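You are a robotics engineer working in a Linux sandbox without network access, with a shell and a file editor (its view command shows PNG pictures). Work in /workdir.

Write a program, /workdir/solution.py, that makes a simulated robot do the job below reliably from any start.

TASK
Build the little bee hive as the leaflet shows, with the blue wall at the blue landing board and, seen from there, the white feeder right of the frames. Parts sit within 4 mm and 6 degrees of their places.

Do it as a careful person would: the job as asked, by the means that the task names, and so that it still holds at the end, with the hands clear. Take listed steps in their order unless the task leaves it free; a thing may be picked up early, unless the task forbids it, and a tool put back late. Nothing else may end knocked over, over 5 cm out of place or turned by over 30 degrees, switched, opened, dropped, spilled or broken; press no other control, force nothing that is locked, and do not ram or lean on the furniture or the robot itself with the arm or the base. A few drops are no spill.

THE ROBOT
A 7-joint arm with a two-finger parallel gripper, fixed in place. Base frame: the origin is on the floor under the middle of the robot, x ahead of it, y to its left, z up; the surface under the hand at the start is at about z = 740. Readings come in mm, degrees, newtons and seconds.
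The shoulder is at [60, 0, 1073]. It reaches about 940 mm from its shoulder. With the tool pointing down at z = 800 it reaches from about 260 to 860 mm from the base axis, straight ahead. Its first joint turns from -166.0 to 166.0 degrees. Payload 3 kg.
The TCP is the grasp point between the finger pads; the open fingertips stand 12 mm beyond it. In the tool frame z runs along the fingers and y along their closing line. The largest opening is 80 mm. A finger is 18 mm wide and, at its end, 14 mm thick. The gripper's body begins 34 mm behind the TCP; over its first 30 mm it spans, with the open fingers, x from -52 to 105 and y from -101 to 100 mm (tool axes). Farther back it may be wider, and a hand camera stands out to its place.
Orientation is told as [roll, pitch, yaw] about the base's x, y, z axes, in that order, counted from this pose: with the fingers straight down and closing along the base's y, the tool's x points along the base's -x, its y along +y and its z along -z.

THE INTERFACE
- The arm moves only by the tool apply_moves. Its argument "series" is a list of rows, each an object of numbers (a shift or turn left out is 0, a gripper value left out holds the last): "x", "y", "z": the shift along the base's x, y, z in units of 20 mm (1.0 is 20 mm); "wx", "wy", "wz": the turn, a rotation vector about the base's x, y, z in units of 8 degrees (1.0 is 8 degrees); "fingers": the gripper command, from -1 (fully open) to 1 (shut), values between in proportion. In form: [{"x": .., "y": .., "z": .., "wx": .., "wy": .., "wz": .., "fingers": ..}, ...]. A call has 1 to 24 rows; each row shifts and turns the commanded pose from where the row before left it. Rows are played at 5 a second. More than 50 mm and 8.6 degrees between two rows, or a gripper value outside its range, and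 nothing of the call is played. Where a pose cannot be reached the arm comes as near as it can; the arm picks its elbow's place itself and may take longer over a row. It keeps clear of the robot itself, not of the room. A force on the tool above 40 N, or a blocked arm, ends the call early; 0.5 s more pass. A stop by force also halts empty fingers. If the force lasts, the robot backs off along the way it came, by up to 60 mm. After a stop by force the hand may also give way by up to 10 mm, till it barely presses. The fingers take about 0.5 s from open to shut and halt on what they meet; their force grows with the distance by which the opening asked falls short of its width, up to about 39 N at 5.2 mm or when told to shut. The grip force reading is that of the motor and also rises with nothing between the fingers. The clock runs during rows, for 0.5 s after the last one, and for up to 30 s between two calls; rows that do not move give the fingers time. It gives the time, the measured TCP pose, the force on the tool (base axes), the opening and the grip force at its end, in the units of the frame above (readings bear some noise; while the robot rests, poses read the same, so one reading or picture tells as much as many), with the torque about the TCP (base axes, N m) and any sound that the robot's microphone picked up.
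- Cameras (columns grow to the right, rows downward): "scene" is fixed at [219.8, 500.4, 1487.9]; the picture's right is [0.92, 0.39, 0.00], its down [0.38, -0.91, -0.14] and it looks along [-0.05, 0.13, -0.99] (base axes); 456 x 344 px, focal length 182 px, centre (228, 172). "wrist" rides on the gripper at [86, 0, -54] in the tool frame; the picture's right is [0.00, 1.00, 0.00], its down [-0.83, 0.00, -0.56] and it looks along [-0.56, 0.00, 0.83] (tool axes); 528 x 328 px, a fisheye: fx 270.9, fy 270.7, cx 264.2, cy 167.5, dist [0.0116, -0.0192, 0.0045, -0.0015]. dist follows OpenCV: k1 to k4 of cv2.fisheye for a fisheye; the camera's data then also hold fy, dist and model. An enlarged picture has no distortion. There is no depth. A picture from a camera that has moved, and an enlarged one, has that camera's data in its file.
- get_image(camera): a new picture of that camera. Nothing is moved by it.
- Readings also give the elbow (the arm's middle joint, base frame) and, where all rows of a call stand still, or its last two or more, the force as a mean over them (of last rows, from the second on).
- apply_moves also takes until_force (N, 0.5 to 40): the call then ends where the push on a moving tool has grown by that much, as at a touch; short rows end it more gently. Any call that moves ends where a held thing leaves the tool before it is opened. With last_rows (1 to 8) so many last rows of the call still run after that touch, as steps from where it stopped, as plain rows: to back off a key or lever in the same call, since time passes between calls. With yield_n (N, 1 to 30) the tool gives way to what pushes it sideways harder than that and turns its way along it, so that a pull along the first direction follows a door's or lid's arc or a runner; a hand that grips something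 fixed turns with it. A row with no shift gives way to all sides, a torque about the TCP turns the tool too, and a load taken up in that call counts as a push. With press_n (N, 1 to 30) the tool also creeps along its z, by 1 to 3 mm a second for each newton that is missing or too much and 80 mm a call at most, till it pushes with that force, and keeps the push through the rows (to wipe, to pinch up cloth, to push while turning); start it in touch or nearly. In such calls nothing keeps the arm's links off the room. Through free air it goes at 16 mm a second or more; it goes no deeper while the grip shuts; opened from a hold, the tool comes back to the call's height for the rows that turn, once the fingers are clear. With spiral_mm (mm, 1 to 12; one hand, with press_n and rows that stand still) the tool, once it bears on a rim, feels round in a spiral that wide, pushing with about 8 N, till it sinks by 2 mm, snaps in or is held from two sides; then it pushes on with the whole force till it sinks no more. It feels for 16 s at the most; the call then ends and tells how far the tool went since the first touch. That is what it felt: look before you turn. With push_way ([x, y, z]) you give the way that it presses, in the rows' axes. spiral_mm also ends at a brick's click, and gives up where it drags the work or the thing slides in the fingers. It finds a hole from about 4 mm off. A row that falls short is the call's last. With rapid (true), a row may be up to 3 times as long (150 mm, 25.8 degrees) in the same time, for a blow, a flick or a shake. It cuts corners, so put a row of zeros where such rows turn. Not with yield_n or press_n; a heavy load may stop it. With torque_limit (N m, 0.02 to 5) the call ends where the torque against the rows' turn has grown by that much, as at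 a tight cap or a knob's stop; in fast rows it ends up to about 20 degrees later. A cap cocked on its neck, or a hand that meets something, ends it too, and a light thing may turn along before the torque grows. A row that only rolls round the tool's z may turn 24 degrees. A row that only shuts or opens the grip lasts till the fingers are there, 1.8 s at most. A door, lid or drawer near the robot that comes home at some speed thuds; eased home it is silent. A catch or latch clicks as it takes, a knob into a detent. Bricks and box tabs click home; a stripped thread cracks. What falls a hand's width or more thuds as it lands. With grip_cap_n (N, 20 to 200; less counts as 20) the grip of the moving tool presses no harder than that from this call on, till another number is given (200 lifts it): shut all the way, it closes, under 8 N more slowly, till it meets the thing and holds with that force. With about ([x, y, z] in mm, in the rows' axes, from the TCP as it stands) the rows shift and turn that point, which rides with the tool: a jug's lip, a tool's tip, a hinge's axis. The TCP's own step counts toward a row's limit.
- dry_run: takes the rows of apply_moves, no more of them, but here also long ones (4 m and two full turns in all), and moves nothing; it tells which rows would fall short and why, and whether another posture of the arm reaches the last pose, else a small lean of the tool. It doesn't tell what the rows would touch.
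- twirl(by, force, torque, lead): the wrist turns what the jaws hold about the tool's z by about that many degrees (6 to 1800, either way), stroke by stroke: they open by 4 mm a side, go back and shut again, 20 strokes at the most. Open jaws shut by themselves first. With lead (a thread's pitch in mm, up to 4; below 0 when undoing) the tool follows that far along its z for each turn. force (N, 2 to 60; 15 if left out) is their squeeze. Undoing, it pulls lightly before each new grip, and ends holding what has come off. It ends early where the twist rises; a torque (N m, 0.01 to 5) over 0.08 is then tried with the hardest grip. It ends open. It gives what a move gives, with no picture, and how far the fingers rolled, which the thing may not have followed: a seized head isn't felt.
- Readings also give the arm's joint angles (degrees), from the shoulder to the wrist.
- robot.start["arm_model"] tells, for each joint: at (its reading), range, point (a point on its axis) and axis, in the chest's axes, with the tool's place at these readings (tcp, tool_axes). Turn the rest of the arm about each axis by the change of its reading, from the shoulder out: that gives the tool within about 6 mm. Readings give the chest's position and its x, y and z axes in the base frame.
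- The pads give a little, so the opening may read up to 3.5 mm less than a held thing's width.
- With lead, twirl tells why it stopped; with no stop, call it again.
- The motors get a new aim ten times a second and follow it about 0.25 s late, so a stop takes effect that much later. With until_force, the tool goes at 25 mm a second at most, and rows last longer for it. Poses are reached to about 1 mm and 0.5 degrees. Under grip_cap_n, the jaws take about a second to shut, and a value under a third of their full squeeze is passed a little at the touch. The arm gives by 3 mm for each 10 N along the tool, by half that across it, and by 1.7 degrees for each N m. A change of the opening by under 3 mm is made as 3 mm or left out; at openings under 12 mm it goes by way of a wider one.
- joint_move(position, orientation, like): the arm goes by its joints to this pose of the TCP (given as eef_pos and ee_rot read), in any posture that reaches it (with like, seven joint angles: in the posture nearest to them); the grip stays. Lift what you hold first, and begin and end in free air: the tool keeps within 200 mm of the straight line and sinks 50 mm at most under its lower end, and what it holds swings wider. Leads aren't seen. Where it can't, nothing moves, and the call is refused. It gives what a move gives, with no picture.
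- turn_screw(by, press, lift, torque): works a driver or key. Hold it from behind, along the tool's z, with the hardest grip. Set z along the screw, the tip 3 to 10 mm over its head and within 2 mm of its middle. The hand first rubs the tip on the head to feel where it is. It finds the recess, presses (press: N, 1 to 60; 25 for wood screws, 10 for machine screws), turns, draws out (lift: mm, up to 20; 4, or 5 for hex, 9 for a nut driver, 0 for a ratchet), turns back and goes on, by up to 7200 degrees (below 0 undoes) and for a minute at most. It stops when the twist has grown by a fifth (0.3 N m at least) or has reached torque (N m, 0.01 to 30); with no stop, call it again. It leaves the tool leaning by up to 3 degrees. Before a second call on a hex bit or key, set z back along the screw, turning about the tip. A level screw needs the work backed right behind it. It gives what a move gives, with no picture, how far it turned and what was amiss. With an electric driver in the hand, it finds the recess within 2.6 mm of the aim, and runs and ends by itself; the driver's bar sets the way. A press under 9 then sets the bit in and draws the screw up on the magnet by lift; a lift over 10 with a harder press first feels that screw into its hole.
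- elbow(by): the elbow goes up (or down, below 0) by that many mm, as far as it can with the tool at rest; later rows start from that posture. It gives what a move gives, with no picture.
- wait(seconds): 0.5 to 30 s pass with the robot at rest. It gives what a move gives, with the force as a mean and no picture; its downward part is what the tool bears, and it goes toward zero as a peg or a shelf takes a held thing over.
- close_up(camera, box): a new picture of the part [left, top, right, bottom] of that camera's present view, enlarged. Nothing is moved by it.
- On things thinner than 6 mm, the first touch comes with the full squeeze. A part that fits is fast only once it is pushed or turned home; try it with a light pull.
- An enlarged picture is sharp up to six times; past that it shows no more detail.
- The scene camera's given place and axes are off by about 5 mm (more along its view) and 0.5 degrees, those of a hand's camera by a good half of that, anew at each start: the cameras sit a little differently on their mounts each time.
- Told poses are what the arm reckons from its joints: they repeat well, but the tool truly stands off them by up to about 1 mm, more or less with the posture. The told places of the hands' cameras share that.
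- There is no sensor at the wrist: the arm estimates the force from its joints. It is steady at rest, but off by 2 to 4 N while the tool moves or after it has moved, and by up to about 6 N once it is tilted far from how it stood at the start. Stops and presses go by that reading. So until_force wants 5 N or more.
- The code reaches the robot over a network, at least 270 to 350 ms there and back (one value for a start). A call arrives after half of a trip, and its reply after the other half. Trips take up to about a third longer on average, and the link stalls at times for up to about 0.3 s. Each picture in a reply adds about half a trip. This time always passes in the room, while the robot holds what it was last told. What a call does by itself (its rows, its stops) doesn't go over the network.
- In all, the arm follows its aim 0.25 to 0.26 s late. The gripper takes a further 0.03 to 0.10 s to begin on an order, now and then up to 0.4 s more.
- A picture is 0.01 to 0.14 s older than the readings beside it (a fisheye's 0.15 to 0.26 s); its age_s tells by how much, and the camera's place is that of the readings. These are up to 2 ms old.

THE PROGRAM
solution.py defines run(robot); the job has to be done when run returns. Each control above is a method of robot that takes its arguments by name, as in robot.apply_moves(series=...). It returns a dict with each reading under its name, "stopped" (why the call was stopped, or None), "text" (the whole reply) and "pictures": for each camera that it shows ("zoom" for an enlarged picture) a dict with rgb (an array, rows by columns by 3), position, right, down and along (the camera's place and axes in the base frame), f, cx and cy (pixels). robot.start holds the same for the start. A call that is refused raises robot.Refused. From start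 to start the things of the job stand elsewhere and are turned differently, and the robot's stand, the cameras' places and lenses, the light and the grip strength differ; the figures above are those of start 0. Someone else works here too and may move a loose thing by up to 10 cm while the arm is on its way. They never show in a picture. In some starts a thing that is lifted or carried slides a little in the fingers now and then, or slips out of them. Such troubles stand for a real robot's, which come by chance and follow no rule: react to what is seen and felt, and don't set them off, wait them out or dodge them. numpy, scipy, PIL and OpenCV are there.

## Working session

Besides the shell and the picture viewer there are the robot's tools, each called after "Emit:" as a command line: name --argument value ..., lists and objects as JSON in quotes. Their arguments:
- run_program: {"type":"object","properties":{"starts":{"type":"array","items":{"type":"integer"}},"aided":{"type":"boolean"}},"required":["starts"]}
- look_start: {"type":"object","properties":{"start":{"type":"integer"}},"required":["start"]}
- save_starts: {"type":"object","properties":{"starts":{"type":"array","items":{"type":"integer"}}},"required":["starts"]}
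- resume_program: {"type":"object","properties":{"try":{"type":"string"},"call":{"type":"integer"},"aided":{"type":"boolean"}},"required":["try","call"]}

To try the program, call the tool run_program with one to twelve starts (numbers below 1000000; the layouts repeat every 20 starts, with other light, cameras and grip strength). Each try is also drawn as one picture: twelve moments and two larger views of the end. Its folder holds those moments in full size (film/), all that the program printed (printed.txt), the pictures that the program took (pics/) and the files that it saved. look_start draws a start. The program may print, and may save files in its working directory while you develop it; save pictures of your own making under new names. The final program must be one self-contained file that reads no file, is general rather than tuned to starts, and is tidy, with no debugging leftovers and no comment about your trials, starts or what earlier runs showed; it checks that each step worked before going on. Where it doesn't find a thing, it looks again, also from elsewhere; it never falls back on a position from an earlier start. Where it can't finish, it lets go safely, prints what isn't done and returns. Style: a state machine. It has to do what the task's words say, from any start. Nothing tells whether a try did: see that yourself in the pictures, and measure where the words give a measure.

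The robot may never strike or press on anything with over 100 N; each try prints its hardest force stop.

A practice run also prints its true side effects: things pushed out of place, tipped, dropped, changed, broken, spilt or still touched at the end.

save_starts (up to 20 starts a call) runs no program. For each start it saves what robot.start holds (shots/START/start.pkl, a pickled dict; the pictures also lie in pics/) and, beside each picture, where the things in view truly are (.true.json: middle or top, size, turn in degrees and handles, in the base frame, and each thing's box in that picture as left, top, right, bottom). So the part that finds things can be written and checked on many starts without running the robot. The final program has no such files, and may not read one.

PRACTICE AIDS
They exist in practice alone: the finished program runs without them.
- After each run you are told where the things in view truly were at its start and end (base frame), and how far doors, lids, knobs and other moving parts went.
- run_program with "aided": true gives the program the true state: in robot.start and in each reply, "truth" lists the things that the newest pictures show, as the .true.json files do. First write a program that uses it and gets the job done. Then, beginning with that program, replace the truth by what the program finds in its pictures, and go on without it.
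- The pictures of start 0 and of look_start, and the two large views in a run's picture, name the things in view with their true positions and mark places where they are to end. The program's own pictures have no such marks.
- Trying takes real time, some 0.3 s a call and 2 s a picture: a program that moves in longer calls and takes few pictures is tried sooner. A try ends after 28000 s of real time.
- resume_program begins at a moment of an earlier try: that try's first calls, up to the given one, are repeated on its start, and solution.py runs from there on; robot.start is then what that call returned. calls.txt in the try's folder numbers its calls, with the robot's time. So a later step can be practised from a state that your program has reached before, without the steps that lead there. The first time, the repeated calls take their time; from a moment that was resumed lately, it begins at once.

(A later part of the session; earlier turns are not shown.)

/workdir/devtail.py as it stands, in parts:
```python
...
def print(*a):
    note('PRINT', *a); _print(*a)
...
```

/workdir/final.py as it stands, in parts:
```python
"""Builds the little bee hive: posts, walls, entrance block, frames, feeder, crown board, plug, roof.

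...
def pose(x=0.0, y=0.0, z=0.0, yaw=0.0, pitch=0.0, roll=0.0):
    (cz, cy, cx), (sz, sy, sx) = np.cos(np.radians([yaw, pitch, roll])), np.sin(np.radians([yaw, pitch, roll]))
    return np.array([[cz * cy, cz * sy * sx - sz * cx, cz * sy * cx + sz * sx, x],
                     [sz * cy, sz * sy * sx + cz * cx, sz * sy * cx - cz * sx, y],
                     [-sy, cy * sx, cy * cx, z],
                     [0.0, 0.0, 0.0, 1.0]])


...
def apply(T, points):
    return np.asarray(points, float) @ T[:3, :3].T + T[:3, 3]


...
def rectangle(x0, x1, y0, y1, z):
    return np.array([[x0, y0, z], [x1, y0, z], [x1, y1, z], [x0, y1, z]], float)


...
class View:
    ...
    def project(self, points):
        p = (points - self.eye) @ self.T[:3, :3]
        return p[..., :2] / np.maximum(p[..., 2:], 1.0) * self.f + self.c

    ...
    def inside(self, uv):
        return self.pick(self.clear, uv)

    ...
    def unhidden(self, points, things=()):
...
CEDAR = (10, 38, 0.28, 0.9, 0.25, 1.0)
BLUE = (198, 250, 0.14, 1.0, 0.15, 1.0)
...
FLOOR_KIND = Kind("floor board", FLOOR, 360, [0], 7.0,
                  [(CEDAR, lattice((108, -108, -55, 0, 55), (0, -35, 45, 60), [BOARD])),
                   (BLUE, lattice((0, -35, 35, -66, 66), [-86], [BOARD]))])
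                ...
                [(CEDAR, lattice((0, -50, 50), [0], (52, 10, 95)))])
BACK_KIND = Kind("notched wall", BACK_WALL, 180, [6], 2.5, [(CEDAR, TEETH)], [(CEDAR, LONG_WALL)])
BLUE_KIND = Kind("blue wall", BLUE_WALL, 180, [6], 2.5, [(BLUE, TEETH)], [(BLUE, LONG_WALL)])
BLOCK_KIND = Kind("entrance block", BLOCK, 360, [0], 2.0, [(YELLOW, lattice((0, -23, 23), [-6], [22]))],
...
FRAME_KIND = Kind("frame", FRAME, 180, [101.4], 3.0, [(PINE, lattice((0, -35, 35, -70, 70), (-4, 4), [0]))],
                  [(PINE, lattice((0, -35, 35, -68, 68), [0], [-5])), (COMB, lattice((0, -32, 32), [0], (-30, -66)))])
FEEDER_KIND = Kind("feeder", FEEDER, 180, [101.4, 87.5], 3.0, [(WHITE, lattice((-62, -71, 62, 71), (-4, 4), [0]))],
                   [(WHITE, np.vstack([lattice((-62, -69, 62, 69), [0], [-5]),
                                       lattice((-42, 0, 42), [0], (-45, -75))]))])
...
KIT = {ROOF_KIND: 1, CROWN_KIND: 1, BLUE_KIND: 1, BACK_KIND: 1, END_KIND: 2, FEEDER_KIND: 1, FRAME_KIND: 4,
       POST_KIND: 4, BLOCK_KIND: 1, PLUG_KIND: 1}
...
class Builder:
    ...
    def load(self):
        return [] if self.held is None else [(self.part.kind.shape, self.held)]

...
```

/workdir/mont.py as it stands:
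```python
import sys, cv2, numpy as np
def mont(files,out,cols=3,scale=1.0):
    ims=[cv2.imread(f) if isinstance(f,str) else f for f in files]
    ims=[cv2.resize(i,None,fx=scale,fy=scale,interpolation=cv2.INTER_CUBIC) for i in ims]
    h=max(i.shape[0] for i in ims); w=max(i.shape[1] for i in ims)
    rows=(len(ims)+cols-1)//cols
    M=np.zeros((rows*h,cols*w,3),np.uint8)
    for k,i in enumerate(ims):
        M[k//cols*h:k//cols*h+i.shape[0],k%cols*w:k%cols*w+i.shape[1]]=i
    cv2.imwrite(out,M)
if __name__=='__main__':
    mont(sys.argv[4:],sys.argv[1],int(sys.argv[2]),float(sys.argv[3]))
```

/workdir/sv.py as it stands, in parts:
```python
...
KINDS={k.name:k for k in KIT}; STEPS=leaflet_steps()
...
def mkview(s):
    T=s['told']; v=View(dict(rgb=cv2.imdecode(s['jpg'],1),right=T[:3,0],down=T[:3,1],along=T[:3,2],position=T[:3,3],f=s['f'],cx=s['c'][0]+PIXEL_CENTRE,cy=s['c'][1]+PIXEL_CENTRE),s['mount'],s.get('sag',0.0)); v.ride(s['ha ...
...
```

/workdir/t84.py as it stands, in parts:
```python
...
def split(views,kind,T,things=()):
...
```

View /workdir/pics/m.png

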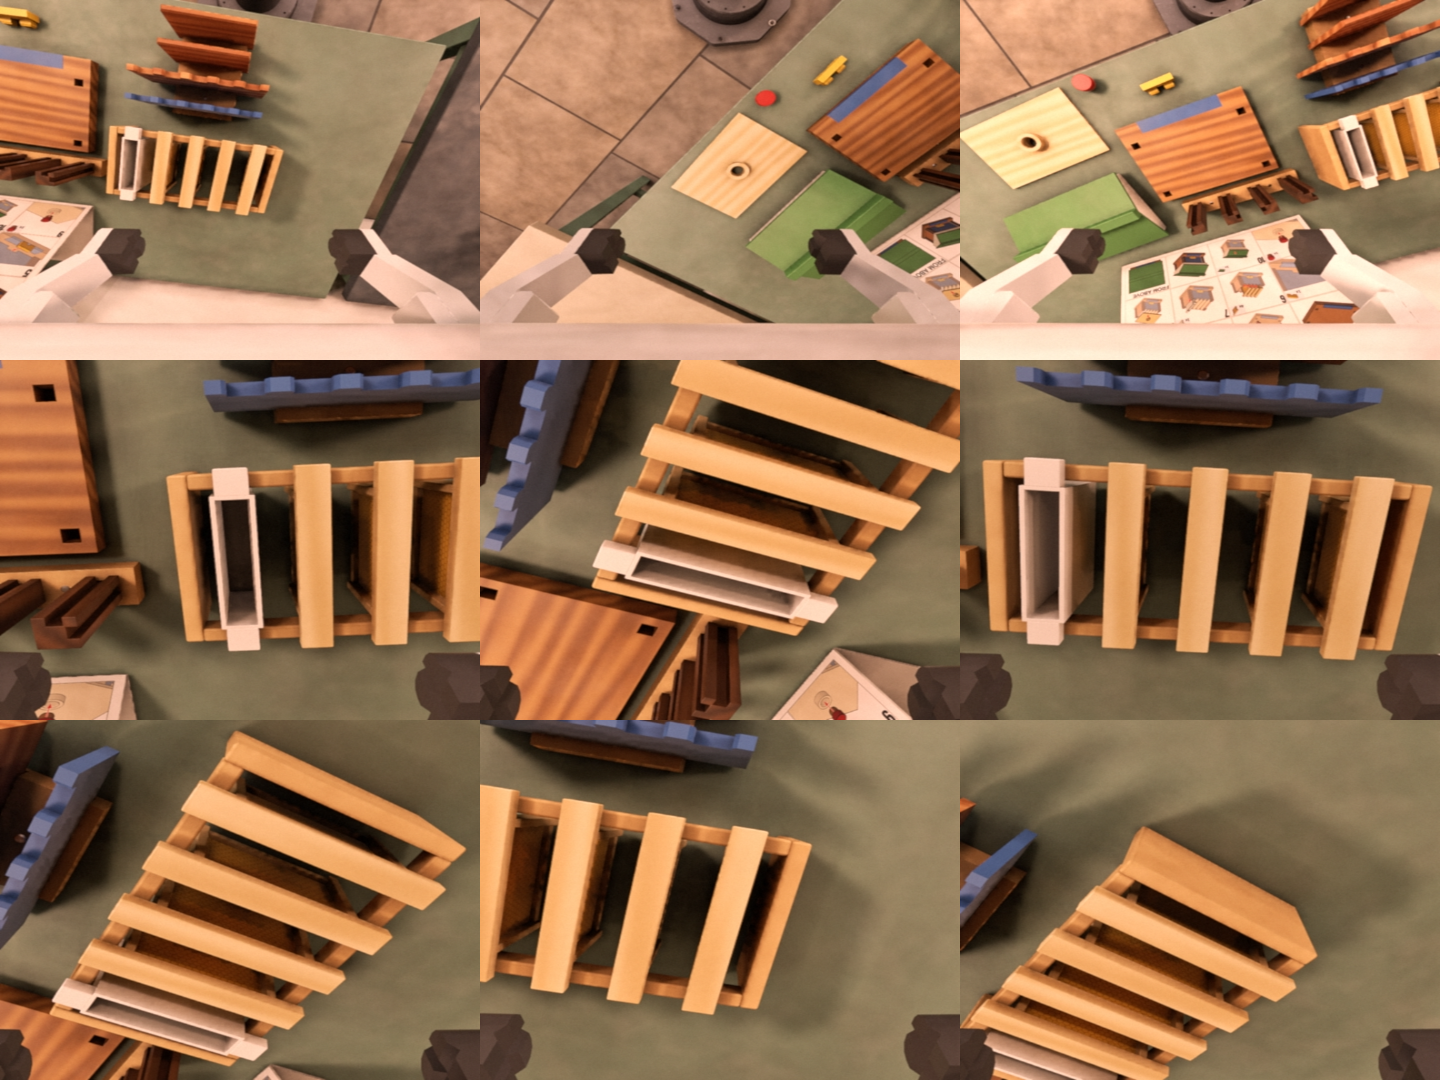

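Emit:
save_starts --starts '[1000,1001,1002,1003,1004,1005,1006,1007,1008,1009,1010,1011,1012,1013,1014,1015,1016,1017,1018,1019]'

```text
shots/1000: start.pkl, pics/000_scene.true.json, pics/000_wrist.true.json
shots/1001: start.pkl, pics/000_scene.true.json, pics/000_wrist.true.json
shots/1002: start.pkl, pics/000_scene.true.json, pics/000_wrist.true.json
shots/1003: start.pkl, pics/000_scene.true.json, pics/000_wrist.true.json
shots/1004: start.pkl, pics/000_scene.true.json, pics/000_wrist.true.json
shots/1005: start.pkl, pics/000_scene.true.json, pics/000_wrist.true.json
shots/1006: start.pkl, pics/000_scene.true.json, pics/000_wrist.true.json
shots/1007: start.pkl, pics/000_scene.true.json, pics/000_wrist.true.json
shots/1008: start.pkl, pics/000_scene.true.json, pics/000_wrist.true.json
shots/1009: start.pkl, pics/000_scene.true.json, pics/000_wrist.true.json
shots/1010: start.pkl, pics/000_scene.true.json, pics/000_wrist.true.json
shots/1011: start.pkl, pics/000_scene.true.json, pics/000_wrist.true.json
shots/1012: start.pkl, pics/000_scene.true.json, pics/000_wrist.true.json
shots/1013: start.pkl, pics/000_scene.true.json, pics/000_wrist.true.json
shots/1014: start.pkl, pics/000_scene.true.json, pics/000_wrist.true.json
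shots/1015: start.pkl, pics/000_scene.true.json, pics/000_wrist.true.json
shots/1016: start.pkl, pics/000_scene.true.json, pics/000_wrist.true.json
shots/1017: start.pkl, pics/000_scene.true.json, pics/000_wrist.true.json
shots/1018: start.pkl, pics/000_scene.true.json, pics/000_wrist.true.json
shots/1019: start.pkl, pics/000_scene.true.json, pics/000_wrist.true.json
```

Emit:
save_starts --starts '[1020,1021,1022,1023,1024,1025,1026,1027,1028,1029,1030,1031,1032,1033,1034,1035,1036,1037,1038,1039]'

```text
shots/1020: start.pkl, pics/000_scene.true.json, pics/000_wrist.true.json
shots/1021: start.pkl, pics/000_scene.true.json, pics/000_wrist.true.json
shots/1022: start.pkl, pics/000_scene.true.json, pics/000_wrist.true.json
shots/1023: start.pkl, pics/000_scene.true.json, pics/000_wrist.true.json
shots/1024: start.pkl, pics/000_scene.true.json, pics/000_wrist.true.json
shots/1025: start.pkl, pics/000_scene.true.json, pics/000_wrist.true.json
shots/1026: start.pkl, pics/000_scene.true.json, pics/000_wrist.true.json
shots/1027: start.pkl, pics/000_scene.true.json, pics/000_wrist.true.json
shots/1028: start.pkl, pics/000_scene.true.json, pics/000_wrist.true.json
shots/1029: start.pkl, pics/000_scene.true.json, pics/000_wrist.true.json
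shots/1030: start.pkl, pics/000_scene.true.json, pics/000_wrist.true.json
shots/1031: start.pkl, pics/000_scene.true.json, pics/000_wrist.true.json
shots/1032: start.pkl, pics/000_scene.true.json, pics/000_wrist.true.json
shots/1033: start.pkl, pics/000_scene.true.json, pics/000_wrist.true.json
shots/1034: start.pkl, pics/000_scene.true.json, pics/000_wrist.true.json
shots/1035: start.pkl, pics/000_scene.true.json, pics/000_wrist.true.json
shots/1036: start.pkl, pics/000_scene.true.json, pics/000_wrist.true.json
shots/1037: start.pkl, pics/000_scene.true.json, pics/000_wrist.true.json
shots/1038: start.pkl, pics/000_scene.true.json, pics/000_wrist.true.json
shots/1039: start.pkl, pics/000_scene.true.json, pics/000_wrist.true.json
```

Emit:
save_starts --starts '[1040,1041,1042,1043,1044,1045,1046,1047,1048,1049,1050,1051,1052,1053,1054,1055,1056,1057,1058,1059]'

```text
shots/1040: start.pkl, pics/000_scene.true.json, pics/000_wrist.true.json
shots/1041: start.pkl, pics/000_scene.true.json, pics/000_wrist.true.json
shots/1042: start.pkl, pics/000_scene.true.json, pics/000_wrist.true.json
shots/1043: start.pkl, pics/000_scene.true.json, pics/000_wrist.true.json
shots/1044: start.pkl, pics/000_scene.true.json, pics/000_wrist.true.json
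shots/1045: start.pkl, pics/000_scene.true.json, pics/000_wrist.true.json
shots/1046: start.pkl, pics/000_scene.true.json, pics/000_wrist.true.json
shots/1047: start.pkl, pics/000_scene.true.json, pics/000_wrist.true.json
shots/1048: start.pkl, pics/000_scene.true.json, pics/000_wrist.true.json
shots/1049: start.pkl, pics/000_scene.true.json, pics/000_wrist.true.json
shots/1050: start.pkl, pics/000_scene.true.json, pics/000_wrist.true.json
shots/1051: start.pkl, pics/000_scene.true.json, pics/000_wrist.true.json
shots/1052: start.pkl, pics/000_scene.true.json, pics/000_wrist.true.json
shots/1053: start.pkl, pics/000_scene.true.json, pics/000_wrist.true.json
shots/1054: start.pkl, pics/000_scene.true.json, pics/000_wrist.true.json
shots/1055: start.pkl, pics/000_scene.true.json, pics/000_wrist.true.json
shots/1056: start.pkl, pics/000_scene.true.json, pics/000_wrist.true.json
shots/1057: start.pkl, pics/000_scene.true.json, pics/000_wrist.true.json
shots/1058: start.pkl, pics/000_scene.true.json, pics/000_wrist.true.json
shots/1059: start.pkl, pics/000_scene.true.json, pics/000_wrist.true.json
```

```bash
cd /workdir && ls shots | wc -l; ls runs/*/shots.pkl | wc -l; ls -d runs/*_start* | sed 's/.*start//' | sort -u | wc -l; cat tools.py; cat runs/044_start232/pics/004_zoom.json; echo; cat shots/232/pics/000_wrist.true.json | cut -c1-700; nproc
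```

```text
81
84
112
import pickle,glob,json,sys
for f in sorted(glob.glob('/workdir/src/[a-i]_*.py')): exec(compile(open(f).read(),f,'exec'))
from mont import mont
def draw(view,items,things=(),k=1,col=(0,255,255),im=None):
    if im is None: im=cv2.resize(np.ascontiguousarray(view.rgb[:,:,::-1]),None,fx=k,fy=k,interpolation=cv2.INTER_CUBIC)
    for shape,T in items:
        i,uv,n=view.edges(shape,T,things,most=3000)
        for p in (uv+0.5)*k-0.5: cv2.circle(im,(int(p[0]*16),int(p[1]*16)),10,col,-1,cv2.LINE_AA,4)
    return im
def ortho(view,T,x0,x1,y0,y1,res):
    X,Y=np.meshgrid(np.arange(x0,x1,res),np.arange(y1,y0,-res))
    uv=view.project(apply(T,np.dstack([X,Y,0*X])))
    return cv2.remap(np.ascontiguousarray(view.rgb[:,:,::-1]),uv.astype(np.float32),None,cv2.INTER_CUBIC)
def grid(im,x0,x1,y0,y1,res,st=10):
    for x in np.arange(np.ceil(x0/st)*st,x1,st):
        u=int(round((x-x0)/res)); cv2.line(im,(u,0),(u,6),(0,255,255)); cv2.putText(im,str(int(x)),(u-8,18),0,0.35,(0,255,255))
        for y in np.arange(np.ceil(y0/st)*st,y1,st): cv2.circle(im,(u,int(round((y1-y)/res))),1,(255,255,0),-1)
    for y in np.arange(np.ceil(y0/st)*st,y1,st):
        v=int(round((y1-y)/res)); cv2.line(im,(0,v),(6,v),(0,255,255)); cv2.putText(im,str(int(y)),(8,v+4),0,0.35,(0,255,255))
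    return im
def mount(x):
    M=np.eye(4); M[:3,:3]=Rotation.from_rotvec(x[3:6],degrees=True).as_matrix(); M[:3,3]=x[:3]; return M
np.set_printoptions(suppress=True,precision=2,linewidth=200)
def og(v,T,x0,x1,y0,y1,res,st=10,label=''):
    im=grid(ortho(v,T,x0,x1,y0,y1,res),x0,x1,y0,y1,res,st); cv2.putText(im,label,(40,im.shape[0]-8),0,0.5,(255,255,255)); return im
def tri(obs):
    A=np.zeros((3,3));b=np.zeros(3)
    for v,uv in obs:
        d=unit(v.T[:3,:3]@np.r_[(np.array(uv)-v.c)/v.f,1]); Pm=np.eye(3)-np.outer(d,d); A+=Pm; b+=Pm@v.eye
    return np.linalg.solve(A,b)
{"position": [-47.1, 593.9, 1210.9], "right": [-0.9844, -0.1756, 0.0014], "down": [-0.1682, 0.9454, 0.2791], "along": [-0.0502, 0.2746, -0.9602], "f": 275.1, "cx": 264.2, "cy": 264.6, "age_s": 0.187}
{"time_s": 0.0, "things": [{"name": "hive floor board", "centre": [327.0, 606.0, 752.0], "size": [236.0, 198.0, 24.0], "yaw": 0.0, "tilt": 0, "foot_top_z": [740.0, 764.0], "box": [308, 128, 451, 253]}, {"name": "corner post", "centre": [210.0, 743.0, 807.0], "size": [26.0, 26.0, 123.0], "yaw": 0.0, "tilt": 0, "foot_top_z": [746.0, 869.0], "box": [460, 136, 516, 194]}, {"name": "corner post", "centre": [270.0, 743.0, 807.0], "size": [26.0, 26.0, 123.0], "yaw": 90.0, "tilt": 0, "foot_top_z": [746.0, 869.0], "box": [446, 168, 501, 229]}, {"name": "corner post", "centre": [330.0, 743.0, 807.0], "size": [26.0, 26.0, 123.0], "yaw": 0.0, "tilt": 0, "foot_top_z": [746.0, 869.0], "box": [432, 194, 48
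2
```

```bash
cd /workdir && cat > t85.py <<'E'
from tools import *
ids=sorted(int(p.split('/')[-1]) for p in glob.glob('shots/*'))
rows=[]
for n in ids:
    s=pickle.load(open(f'shots/{n}/start.pkl','rb')); im=s['pictures']['wrist']['rgb']
    band=im[300:320,200:330].reshape(-1,3).astype(float); m=np.median(band,0); rows.append((n,*m,m[0]/m[1],m[2]/m[1]))
R=np.array(rows); o=np.argsort(R[:,4]-R[:,5]); print(R[o][[0,1,2,3,20,40,60,-5,-4,-3,-2,-1]])
pick=R[o][[0,1,2,3,20,40,60,-5,-4,-3,-2,-1],0].astype(int)
ims=[]
for n in pick:
    im=np.ascontiguousarray(pickle.load(open(f'shots/{n}/start.pkl','rb'))['pictures']['wrist']['rgb'][:,:,::-1]); cv2.putText(im,str(n),(4,14),0,0.5,(0,255,255)); cv2.rectangle(im,(200,300),(330,320),(0,0,255)); ims.append(im)
mont(ims,'pics/m.png',4,0.7)
E
python t85.py
```

```text
[[1044.    106.    121.    106.      0.88    0.88]
 [1013.    171.5   170.    170.      1.01    1.  ]
 [1048.    102.    101.    101.      1.01    1.  ]
 [1030.    140.    155.    137.      0.9     0.88]
 [1015.    214.    206.    194.      1.04    0.94]
 [1054.    157.    157.    133.      1.      0.85]
 [1031.    167.    151.    132.      1.11    0.87]
 [   5.    160.    148.    109.      1.08    0.74]
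 [1008.    169.    142.    119.      1.19    0.84]
 [ 232.    176.    152.    116.      1.16    0.76]
 [1005.    119.    103.     78.      1.16    0.76]
 [   9.     73.     65.     46.      1.12    0.71]]
```

View /workdir/pics/m.png

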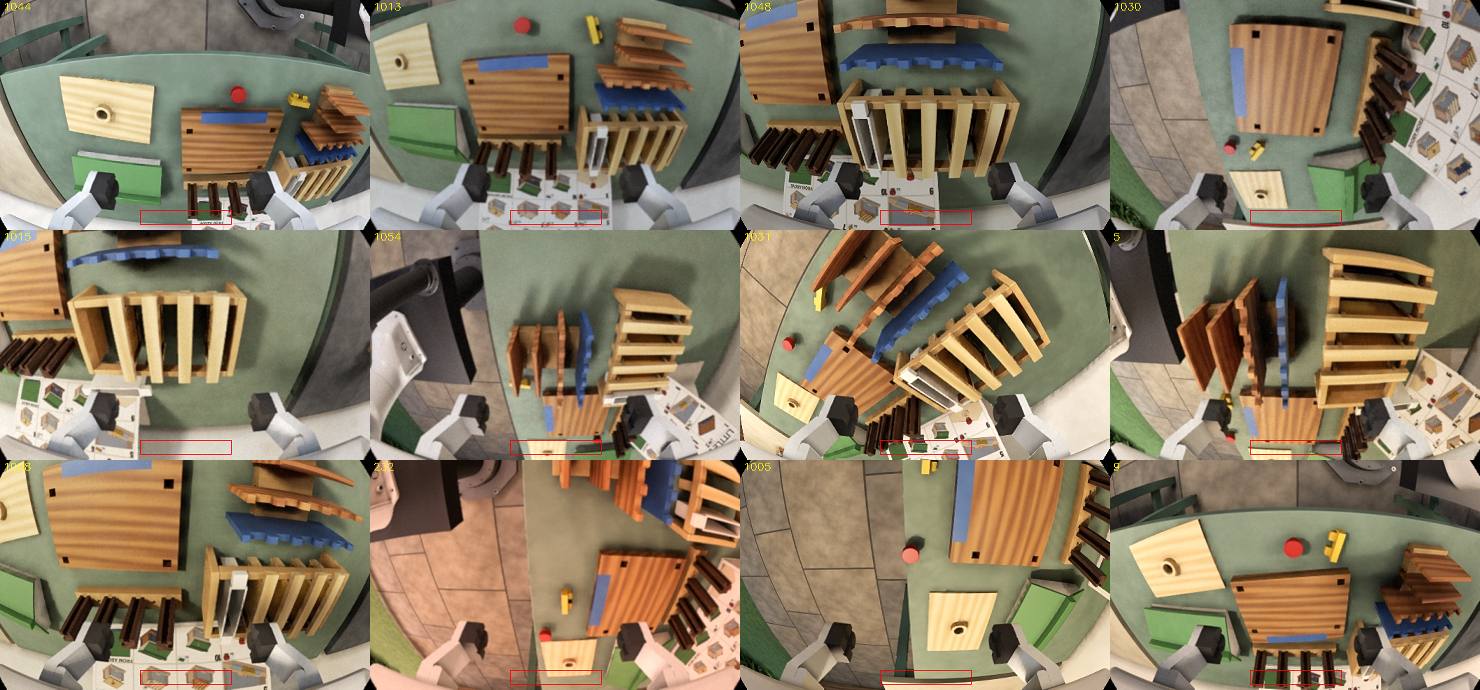

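```bash
cd /workdir && cat > t86.py <<'E'
from sv import *
import os
out={}
def samp(v,P,things=()):
    P=P[v.unhidden(P,things)]; uv=v.project(P); uv=uv[v.inside(uv)].round().astype(int)
    return v.soft[uv[:,1],uv[:,0]]
for d in sorted(glob.glob('runs/*_start*')):
    n=int(d.split('start')[-1])
    if n in out or not os.path.exists(d+'/shots.pkl'): continue
    try: S=pickle.load(open(d+'/shots.pkl','rb'))
    except Exception: continue
    if not S or S[0].get('name')not in('calibrate','find_floor'): continue
    pre=[s for s in S if s['name'] in('calibrate','survey')]; after=[s for s in S if s['name'] not in('calibrate','survey','find_floor')]
    ref=after[0] if after else pre[-1]
    if ref['floor'] is None or 'loose' not in ref: continue
    loose=[(KINDS[k],T) for k,T in ref['loose']]
    if n==232: loose+=[(FRAME_KIND,pose(x,702.2,841.4,90)) for x in(9.3,-84.8,56.3,-37.6)]+[(FEEDER_KIND,pose(102.9,702.5,841.4,90))]
    items=[(FLOOR_KIND,ref['floor'])]+loose; things=[(k.shape,T) for k,T in items]; rec=[]
    for j,s in enumerate(pre):
        s=dict(s,mount=ref['mount'],sag=ref.get('sag',0)); v=mkview(s); v.soft=cv2.GaussianBlur(v.rgb.astype(np.float32),(0,0),0.8); r={}
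        for k,T in items:
            for g,(c,P) in enumerate(k.spots):
                a=samp(v,apply(T,P),[t for t in things if t[1] is not T])
                if len(a)>=3: r.setdefault((k.name,g if k is FLOOR_KIND else 0),[]).append(a)
        rec.append((s['name'],{k:np.vstack(a) for k,a in r.items()}))
    w=cv2.imread(d+'/pics/000_wrist.png')[:,:,::-1] if os.path.exists(d+'/pics/000_wrist.png') else None
    out[n]=dict(rec=rec,wrist=w,dir=d,first=[s for s in pre[:3]])
pickle.dump(out,open('col.pkl','wb')); print(len(out),sorted(out), sum(o['wrist'] is not None for o in out.values()))
E
time python t86.py
```

```text
63 [0, 2, 3, 5, 6, 7, 10, 12, 13, 18, 21, 23, 25, 32, 41, 43, 44, 45, 46, 47, 48, 49, 50, 51, 52, 53, 54, 55, 56, 57, 58, 59, 60, 61, 62, 63, 64, 65, 66, 67, 68, 69, 70, 77, 79, 89, 90, 97, 99, 100, 109, 110, 111, 112, 113, 114, 115, 116, 117, 118, 119, 212, 232] 62
real	0m52.853s
user	0m49.818s
sys	0m2.095s
```

```bash
cd /workdir && cat > t87.py <<'E'
from sv import *
D=pickle.load(open('col.pkl','rb'))
W=np.array([o['wrist'] for o in D.values() if o['wrist'] is not None]).astype(np.float32)
sd=(W/ (W.mean(3,keepdims=True)+5)).std(0).mean(2)
mont([np.median(W,0)[:,:,::-1].astype(np.uint8).copy(),cv2.cvtColor(np.clip(sd*2500,0,255).astype(np.uint8),cv2.COLOR_GRAY2BGR)],'pics/m.png',2,1.4)
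def med(o,key,names=('calibrate','survey')): 
    a=[r[key] for n,r in o['rec'] if key in r and n in names]
    return np.median(np.vstack(a),0) if a else np.full(3,np.nan)
def lr(c): return np.log(c[...,[0,2]]/c[...,[1]])
keys=[('floor board',0),('floor board',1),('frame',0),('feeder',0),('crown board',0),('roof',0),('blue wall',0),('notched wall',0),('post',0),('entrance block',0),('plug',0)]
ids=[n for n in D if D[n]['wrist'] is not None]
M={k:np.array([med(D[n],k) for n in ids]) for k in keys}
fing=np.array([np.median(np.vstack([D[n]['wrist'][290:310,85:110].reshape(-1,3),D[n]['wrist'][290:310,420:445].reshape(-1,3)]),0) for n in ids])
fl=np.array([(lr(med(D[n],keys[0],('calibrate',)))+lr(med(D[n],keys[1],('calibrate',))))/2 for n in ids])
print('fing',np.median(fing,0),np.nanstd(lr(fing),0))
for k in keys:
    x=lr(M[k]); print(k,np.nanmedian(M[k],0),'raw',np.nanstd(x,0).round(3)*100,'fing',np.nanstd(x-lr(fing),0).round(3)*100,'floor',np.nanstd(x-fl,0).round(3)*100)
i=ids.index(232); print('232',lr(fing)[i]-np.median(lr(fing),0),fl[i]-np.median(fl,0))
print(np.c_[ids,100*(lr(fing)-np.median(lr(fing),0)),100*(fl-np.median(fl,0))][np.argsort(fl[:,0])].round(0)[[0,1,2,3,-6,-5,-4,-3,-2,-1]])
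E
python t87.py
```

```text
fing [175.   170.75 168.  ] [0.05 0.05]
('floor board', 0) [187.48 137.06  84.63] raw [4.6 4.7] fing [5.1 5. ] floor [3.  3.2]
('floor board', 1) [110.02 134.76 177.39] raw [4.9 5.3] fing [3.6 4.5] floor [3.1 2.6]
('frame', 0) [213.94 186.53 129.08] raw [3.5 4.7] fing [3.5 5.1] floor [2.  4.3]
('feeder', 0) [230.67 222.85 211.71] raw [3.1 2.7] fing [3.1 3.8] floor [2.1 2.6]
('crown board', 0) [237.1  218.33 172.81] raw [3.2 4.5] fing [3.7 5.8] floor [2.4 4.9]
('roof', 0) [118.04 160.23  95.32] raw [6.8 6.4] fing [4.6 7.1] floor [5.5 5.9]
('blue wall', 0) [ 89.75 117.13 164.22] raw [4.7 4.7] fing [3.6 3.9] floor [3.1 2.3]
('notched wall', 0) [194.02 131.    82.68] raw [4.6 4.7] fing [5.2 4.6] floor [3.4 3.1]
('post', 0) [101.24  68.22  48.79] raw [4.6 5.4] fing [3.1 4.5] floor [2.1 3.1]
('entrance block', 0) [234.42 207.2   91.03] raw [ 3.6 11.4] fing [ 4.4 12.7] floor [ 2.9 11.8]
('plug', 0) [215.56  94.9   87.26] raw [19.6  5. ] fing [20.6  4.7] floor [19.5  2.8]Traceback (most recent call last):
  File "/workdir/t87.py", line 18, in <module>
    i=ids.index(232); print('232',lr(fing)[i]-np.median(lr(fing),0),fl[i]-np.median(fl,0))
ValueError: 232 is not in list
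```

View /workdir/pics/m.png

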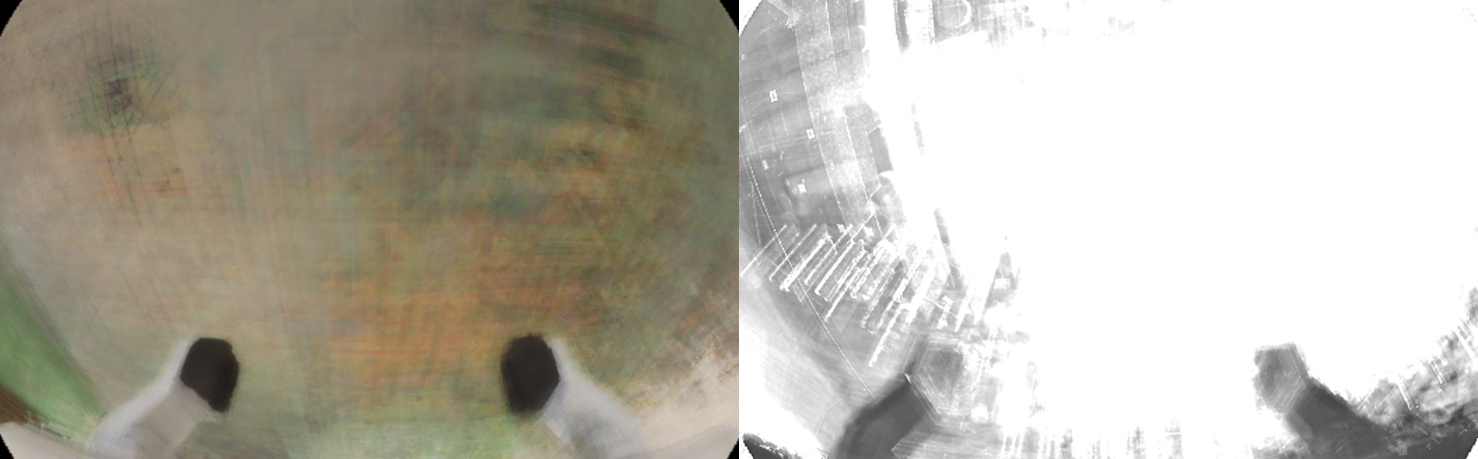

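```bash
cd /workdir && cat > t88.py <<'E'
from sv import *
D=pickle.load(open('col.pkl','rb')); D[232]['wrist']=pickle.load(open('shots/232/start.pkl','rb'))['pictures']['wrist']['rgb']
def med(o,key,names=('calibrate','survey')): 
    a=[r[key] for n,r in o['rec'] if key in r and n in names]
    return np.median(np.vstack(a),0) if a else np.full(3,np.nan)
def lr(c): return np.log(c[...,[0,2]]/c[...,[1]])
keys=[('floor board',0),('floor board',1),('frame',0),('feeder',0),('crown board',0),('roof',0),('blue wall',0),('notched wall',0),('end wall',0),('post',0),('entrance block',0),('plug',0)]
ids=list(D)
fing=np.array([np.median(np.vstack([D[n]['wrist'][290:310,85:110].reshape(-1,3),D[n]['wrist'][290:310,420:445].reshape(-1,3)]),0) for n in ids])
fl=np.array([(lr(med(D[n],keys[0],('calibrate',)))+lr(med(D[n],keys[1],('calibrate',))))/2 for n in ids])
def hsv(a):
    h=cv2.cvtColor(np.clip(a/255,0,1).astype(np.float32)[None],cv2.COLOR_RGB2HSV)[0]; h[:,0]=(h[:,0]+30)%360-30; return h
COL={('floor board',0):CEDAR,('floor board',1):BLUE,**{(k.name,0):k.spots[0][0] for k in KIT}}
def table(gains):
    for k in keys:
        H=[];F=[]
        for n,g in zip(ids,gains):
            for name,r in D[n]['rec']:
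                if k in r:
                    h=hsv(r[k]*g); c=COL[k]; H.append(np.median(h,0)); F.append((n,((h>=c[::2])&(h<=c[1::2])).all(1).mean()))
        H=np.array(H); F=np.array(F); per=np.array([(F[F[:,0]==n,1].mean(),n) for n in ids if (F[:,0]==n).any()]); per=per[np.argsort(per[:,0])]
        q=np.percentile(H,[0.5,50,99.5],axis=0)
        print(f'{k[0][:8]:8}{k[1]} H{q[:,0].round(0)} S{q[:,1]} V{q[:,2]} range{COL[k]} worst',' '.join(f'{int(n)}:{f:.2f}' for f,n in per[:3]))
if __name__=='__main__':
    print(np.median(fl,0),np.median(lr(fing),0))
    print(np.c_[ids,100*(lr(fing)-np.median(lr(fing),0)),100*(fl-np.median(fl,0))][np.argsort(fl[:,0])].round(0)[[0,1,2,3,-6,-5,-4,-3,-2,-1]].T)
    table(np.ones((len(ids),3))); print()
    d=fl-np.median(fl,0); g=np.exp(-np.c_[d[:,0],0*d[:,0],d[:,1]]); table(g/g.mean(1,keepdims=True))
E
python t88.py
```

```text
[ 0.06 -0.1 ] [ 0.03 -0.03]
[[ 55.  44. 109.  67.  45.   5.  46.  50.  97. 232.]
 [-10.  -6.  -2.  -3.   4.   1.   1.  11.   5.  20.]
 [  8.   8.   3.  -2.  -5.  -1.   2. -16.  -4.  -9.]
 [ -9.  -9.  -8.  -8.   6.   6.   7.   7.   7.  23.]
 [ 11.   5.   7.   4.  -7.  -8.  -8.  -8.  -5.  -9.]]
floor bo0 H[22. 29. 35.] S[0.34 0.55 0.71] V[0.5  0.74 0.95] range(10, 38, 0.28, 0.9, 0.25, 1.0) worst 12:0.96 44:0.97 67:0.97
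floor bo1 H[215. 219. 270.] S[0.11 0.38 0.55] V[0.46 0.68 0.86] range(198, 250, 0.14, 1.0, 0.15, 1.0) worst 48:0.72 232:0.75 50:0.82
frame   0 H[29. 39. 61.] S[0.17 0.39 0.56] V[0.58 0.84 1.  ] range(30, 68, 0.06, 0.58, 0.5, 1.0) worst 232:0.26 2:0.74 50:1.00
feeder  0 H[ 24.  34. 200.] S[0.   0.09 0.28] V[0.71 0.91 1.  ] range(-30, 330, 0.0, 0.27, 0.55, 1.0) worst 232:0.64 18:1.00 7:1.00
crown bo0 H[30. 41. 60.] S[0.14 0.28 0.46] V[0.73 0.92 1.  ] range(30, 68, 0.06, 0.58, 0.5, 1.0) worst 232:0.87 66:0.97 50:0.99
roof    0 H[ 77.  96. 122.] S[0.25 0.39 0.48] V[0.41 0.63 0.82] range(78, 140, 0.22, 1.0, 0.15, 1.0) worst 48:0.46 97:0.69 47:0.86
blue wal0 H[215. 219. 248.] S[0.14 0.44 0.58] V[0.49 0.65 0.83] range(198, 250, 0.14, 1.0, 0.15, 1.0) worst 48:0.87 232:0.91 115:0.92
notched 0 H[21. 26. 31.] S[0.47 0.57 0.71] V[0.57 0.76 0.97] range(10, 38, 0.28, 0.9, 0.25, 1.0) worst 67:0.83 18:0.92 100:0.94
end wall0 H[20. 25. 29.] S[0.43 0.56 0.71] V[0.57 0.76 0.93] range(10, 38, 0.28, 0.9, 0.25, 1.0) worst 3:1.00 7:1.00 0:1.00
post    0 H[18. 22. 26.] S[0.3  0.51 0.69] V[0.2  0.4  0.59] range(0, 38, 0.2, 0.9, 0.05, 0.66) worst 55:0.99 115:0.99 44:0.99
entrance0 H[40. 48. 60.] S[0.34 0.6  0.77] V[0.7  0.92 1.  ] range(39, 66, 0.33, 1.0, 0.4, 1.0) worst 100:0.83 50:0.89 58:0.90
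plug    0 H[-1.  4. 14.] S[0.28 0.61 0.8 ] V[0.6  0.84 1.  ] range(-18, 14, 0.27, 1.0, 0.25, 1.0) worst 100:0.87 48:0.95 62:0.96

floor bo0 H[26. 30. 34.] S[0.38 0.55 0.64] V[0.5  0.73 0.92] range(10, 38, 0.28, 0.9, 0.25, 1.0) worst 12:0.96 116:0.98 6:0.98
floor bo1 H[217. 219. 230.] S[0.17 0.4  0.51] V[0.47 0.69 0.86] range(198, 250, 0.14, 1.0, 0.15, 1.0) worst 12:0.89 49:0.95 70:0.98
frame   0 H[34. 40. 71.] S[0.15 0.39 0.48] V[0.58 0.84 1.  ] range(30, 68, 0.06, 0.58, 0.5, 1.0) worst 2:0.70 5:0.85 232:0.99
feeder  0 H[-15.  35. 249.] S[0.02 0.09 0.17] V[0.69 0.9  1.  ] range(-30, 330, 0.0, 0.27, 0.55, 1.0) worst 18:1.00 3:1.00 7:1.00
crown bo0 H[33. 41. 85.] S[0.12 0.27 0.4 ] V[0.73 0.91 1.  ] range(30, 68, 0.06, 0.58, 0.5, 1.0) worst 232:0.58 6:0.76 5:0.80
roof    0 H[ 78.  97. 103.] S[0.25 0.4  0.48] V[0.41 0.63 0.81] range(78, 140, 0.22, 1.0, 0.15, 1.0) worst 49:0.63 48:0.80 113:0.96
blue wal0 H[217. 218. 230.] S[0.18 0.45 0.52] V[0.49 0.65 0.83] range(198, 250, 0.14, 1.0, 0.15, 1.0) worst 49:0.91 18:1.00 7:1.00
notched 0 H[24. 26. 30.] S[0.5  0.57 0.65] V[0.57 0.76 0.91] range(10, 38, 0.28, 0.9, 0.25, 1.0) worst 232:0.92 6:0.98 7:1.00
end wall0 H[23. 25. 27.] S[0.45 0.56 0.64] V[0.57 0.75 0.91] range(10, 38, 0.28, 0.9, 0.25, 1.0) worst 3:1.00 7:1.00 0:1.00
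post    0 H[20. 22. 25.] S[0.36 0.52 0.6 ] V[0.2  0.4  0.58] range(0, 38, 0.2, 0.9, 0.05, 0.66) worst 49:0.97 115:0.99 7:1.00
entrance0 H[41. 48. 59.] S[0.34 0.6  0.76] V[0.69 0.92 1.  ] range(39, 66, 0.33, 1.0, 0.4, 1.0) worst 115:0.80 58:0.86 47:0.86
plug    0 H[ 2.  4. 10.] S[0.3 0.6 0.8] V[0.6  0.84 1.  ] range(-18, 14, 0.27, 1.0, 0.25, 1.0) worst 48:0.94 18:1.00 0:1.00
```

```bash
cd /workdir && cat > t89.py <<'E'
from tools import *
import os
P={}
for d in glob.glob('runs/*_start*'):
    if os.path.exists(d+'/pics/000_wrist.png'): P[int(d.split('start')[-1])]=cv2.imread(d+'/pics/000_wrist.png')[:,:,::-1],cv2.imread(d+'/pics/000_scene.png')[:,:,::-1]
for d in glob.glob('shots/*'):
    s=pickle.load(open(d+'/start.pkl','rb'))['pictures']; P[int(d.split('/')[-1])]=s['wrist']['rgb'],s['scene']['rgb']
ids=np.array(sorted(P)); print(len(ids))
def lr(c): return np.log(c[...,[0,2]]/c[...,[1]])
f=lr(np.array([np.median(np.vstack([P[n][0][290:310,85:110].reshape(-1,3),P[n][0][290:310,420:445].reshape(-1,3)]),0) for n in ids])); f-=np.median(f,0)
g=lr(np.array([P[n][1].reshape(-1,3).mean(0) for n in ids])); g-=np.median(g,0)
for x in (f,g):
    o=np.argsort(-np.linalg.norm(x,axis=1))[:14]; print(x.std(0)*100); print(np.c_[ids,100*x][o].round(0).T)
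o=np.argsort(-np.linalg.norm(f,axis=1))[:12]; ims=[]
for n in ids[o]:
    im=np.ascontiguousarray(P[n][0][:,:,::-1]); cv2.putText(im,str(n),(4,14),0,0.5,(0,255,255)); ims.append(im)
mont(ims,'pics/m.png',4,0.7)
E
python t89.py
```

```text
178
[4.08 4.34]
[[ 232.   50. 1005.   69.   47.   55.   66.  111.  113.  203.  230.   48.   58. 1048.]
 [  21.   11.    8.  -11.    9.   -9.   -8.   -7.   -9.   10.    4.    8.    6.   -4.]
 [  -9.  -16.  -15.    8.   -9.    8.    9.    9.    7.   -6.  -10.   -7.   -8.    9.]]
[3.41 3.45]
[[ 235.  226. 1005.  200.   48.   90.   12.   69.   39.   34.   66. 1016.   30. 1055.]
 [  14.   11.    5.   -7.    3.   -7.   -3.   -8.   -7.   -4.   -8.    8.   -5.    6.]
 [  -5.   -9.  -10.    7.   -9.    7.    9.   -4.    5.    8.    3.    0.    6.   -5.]]
```

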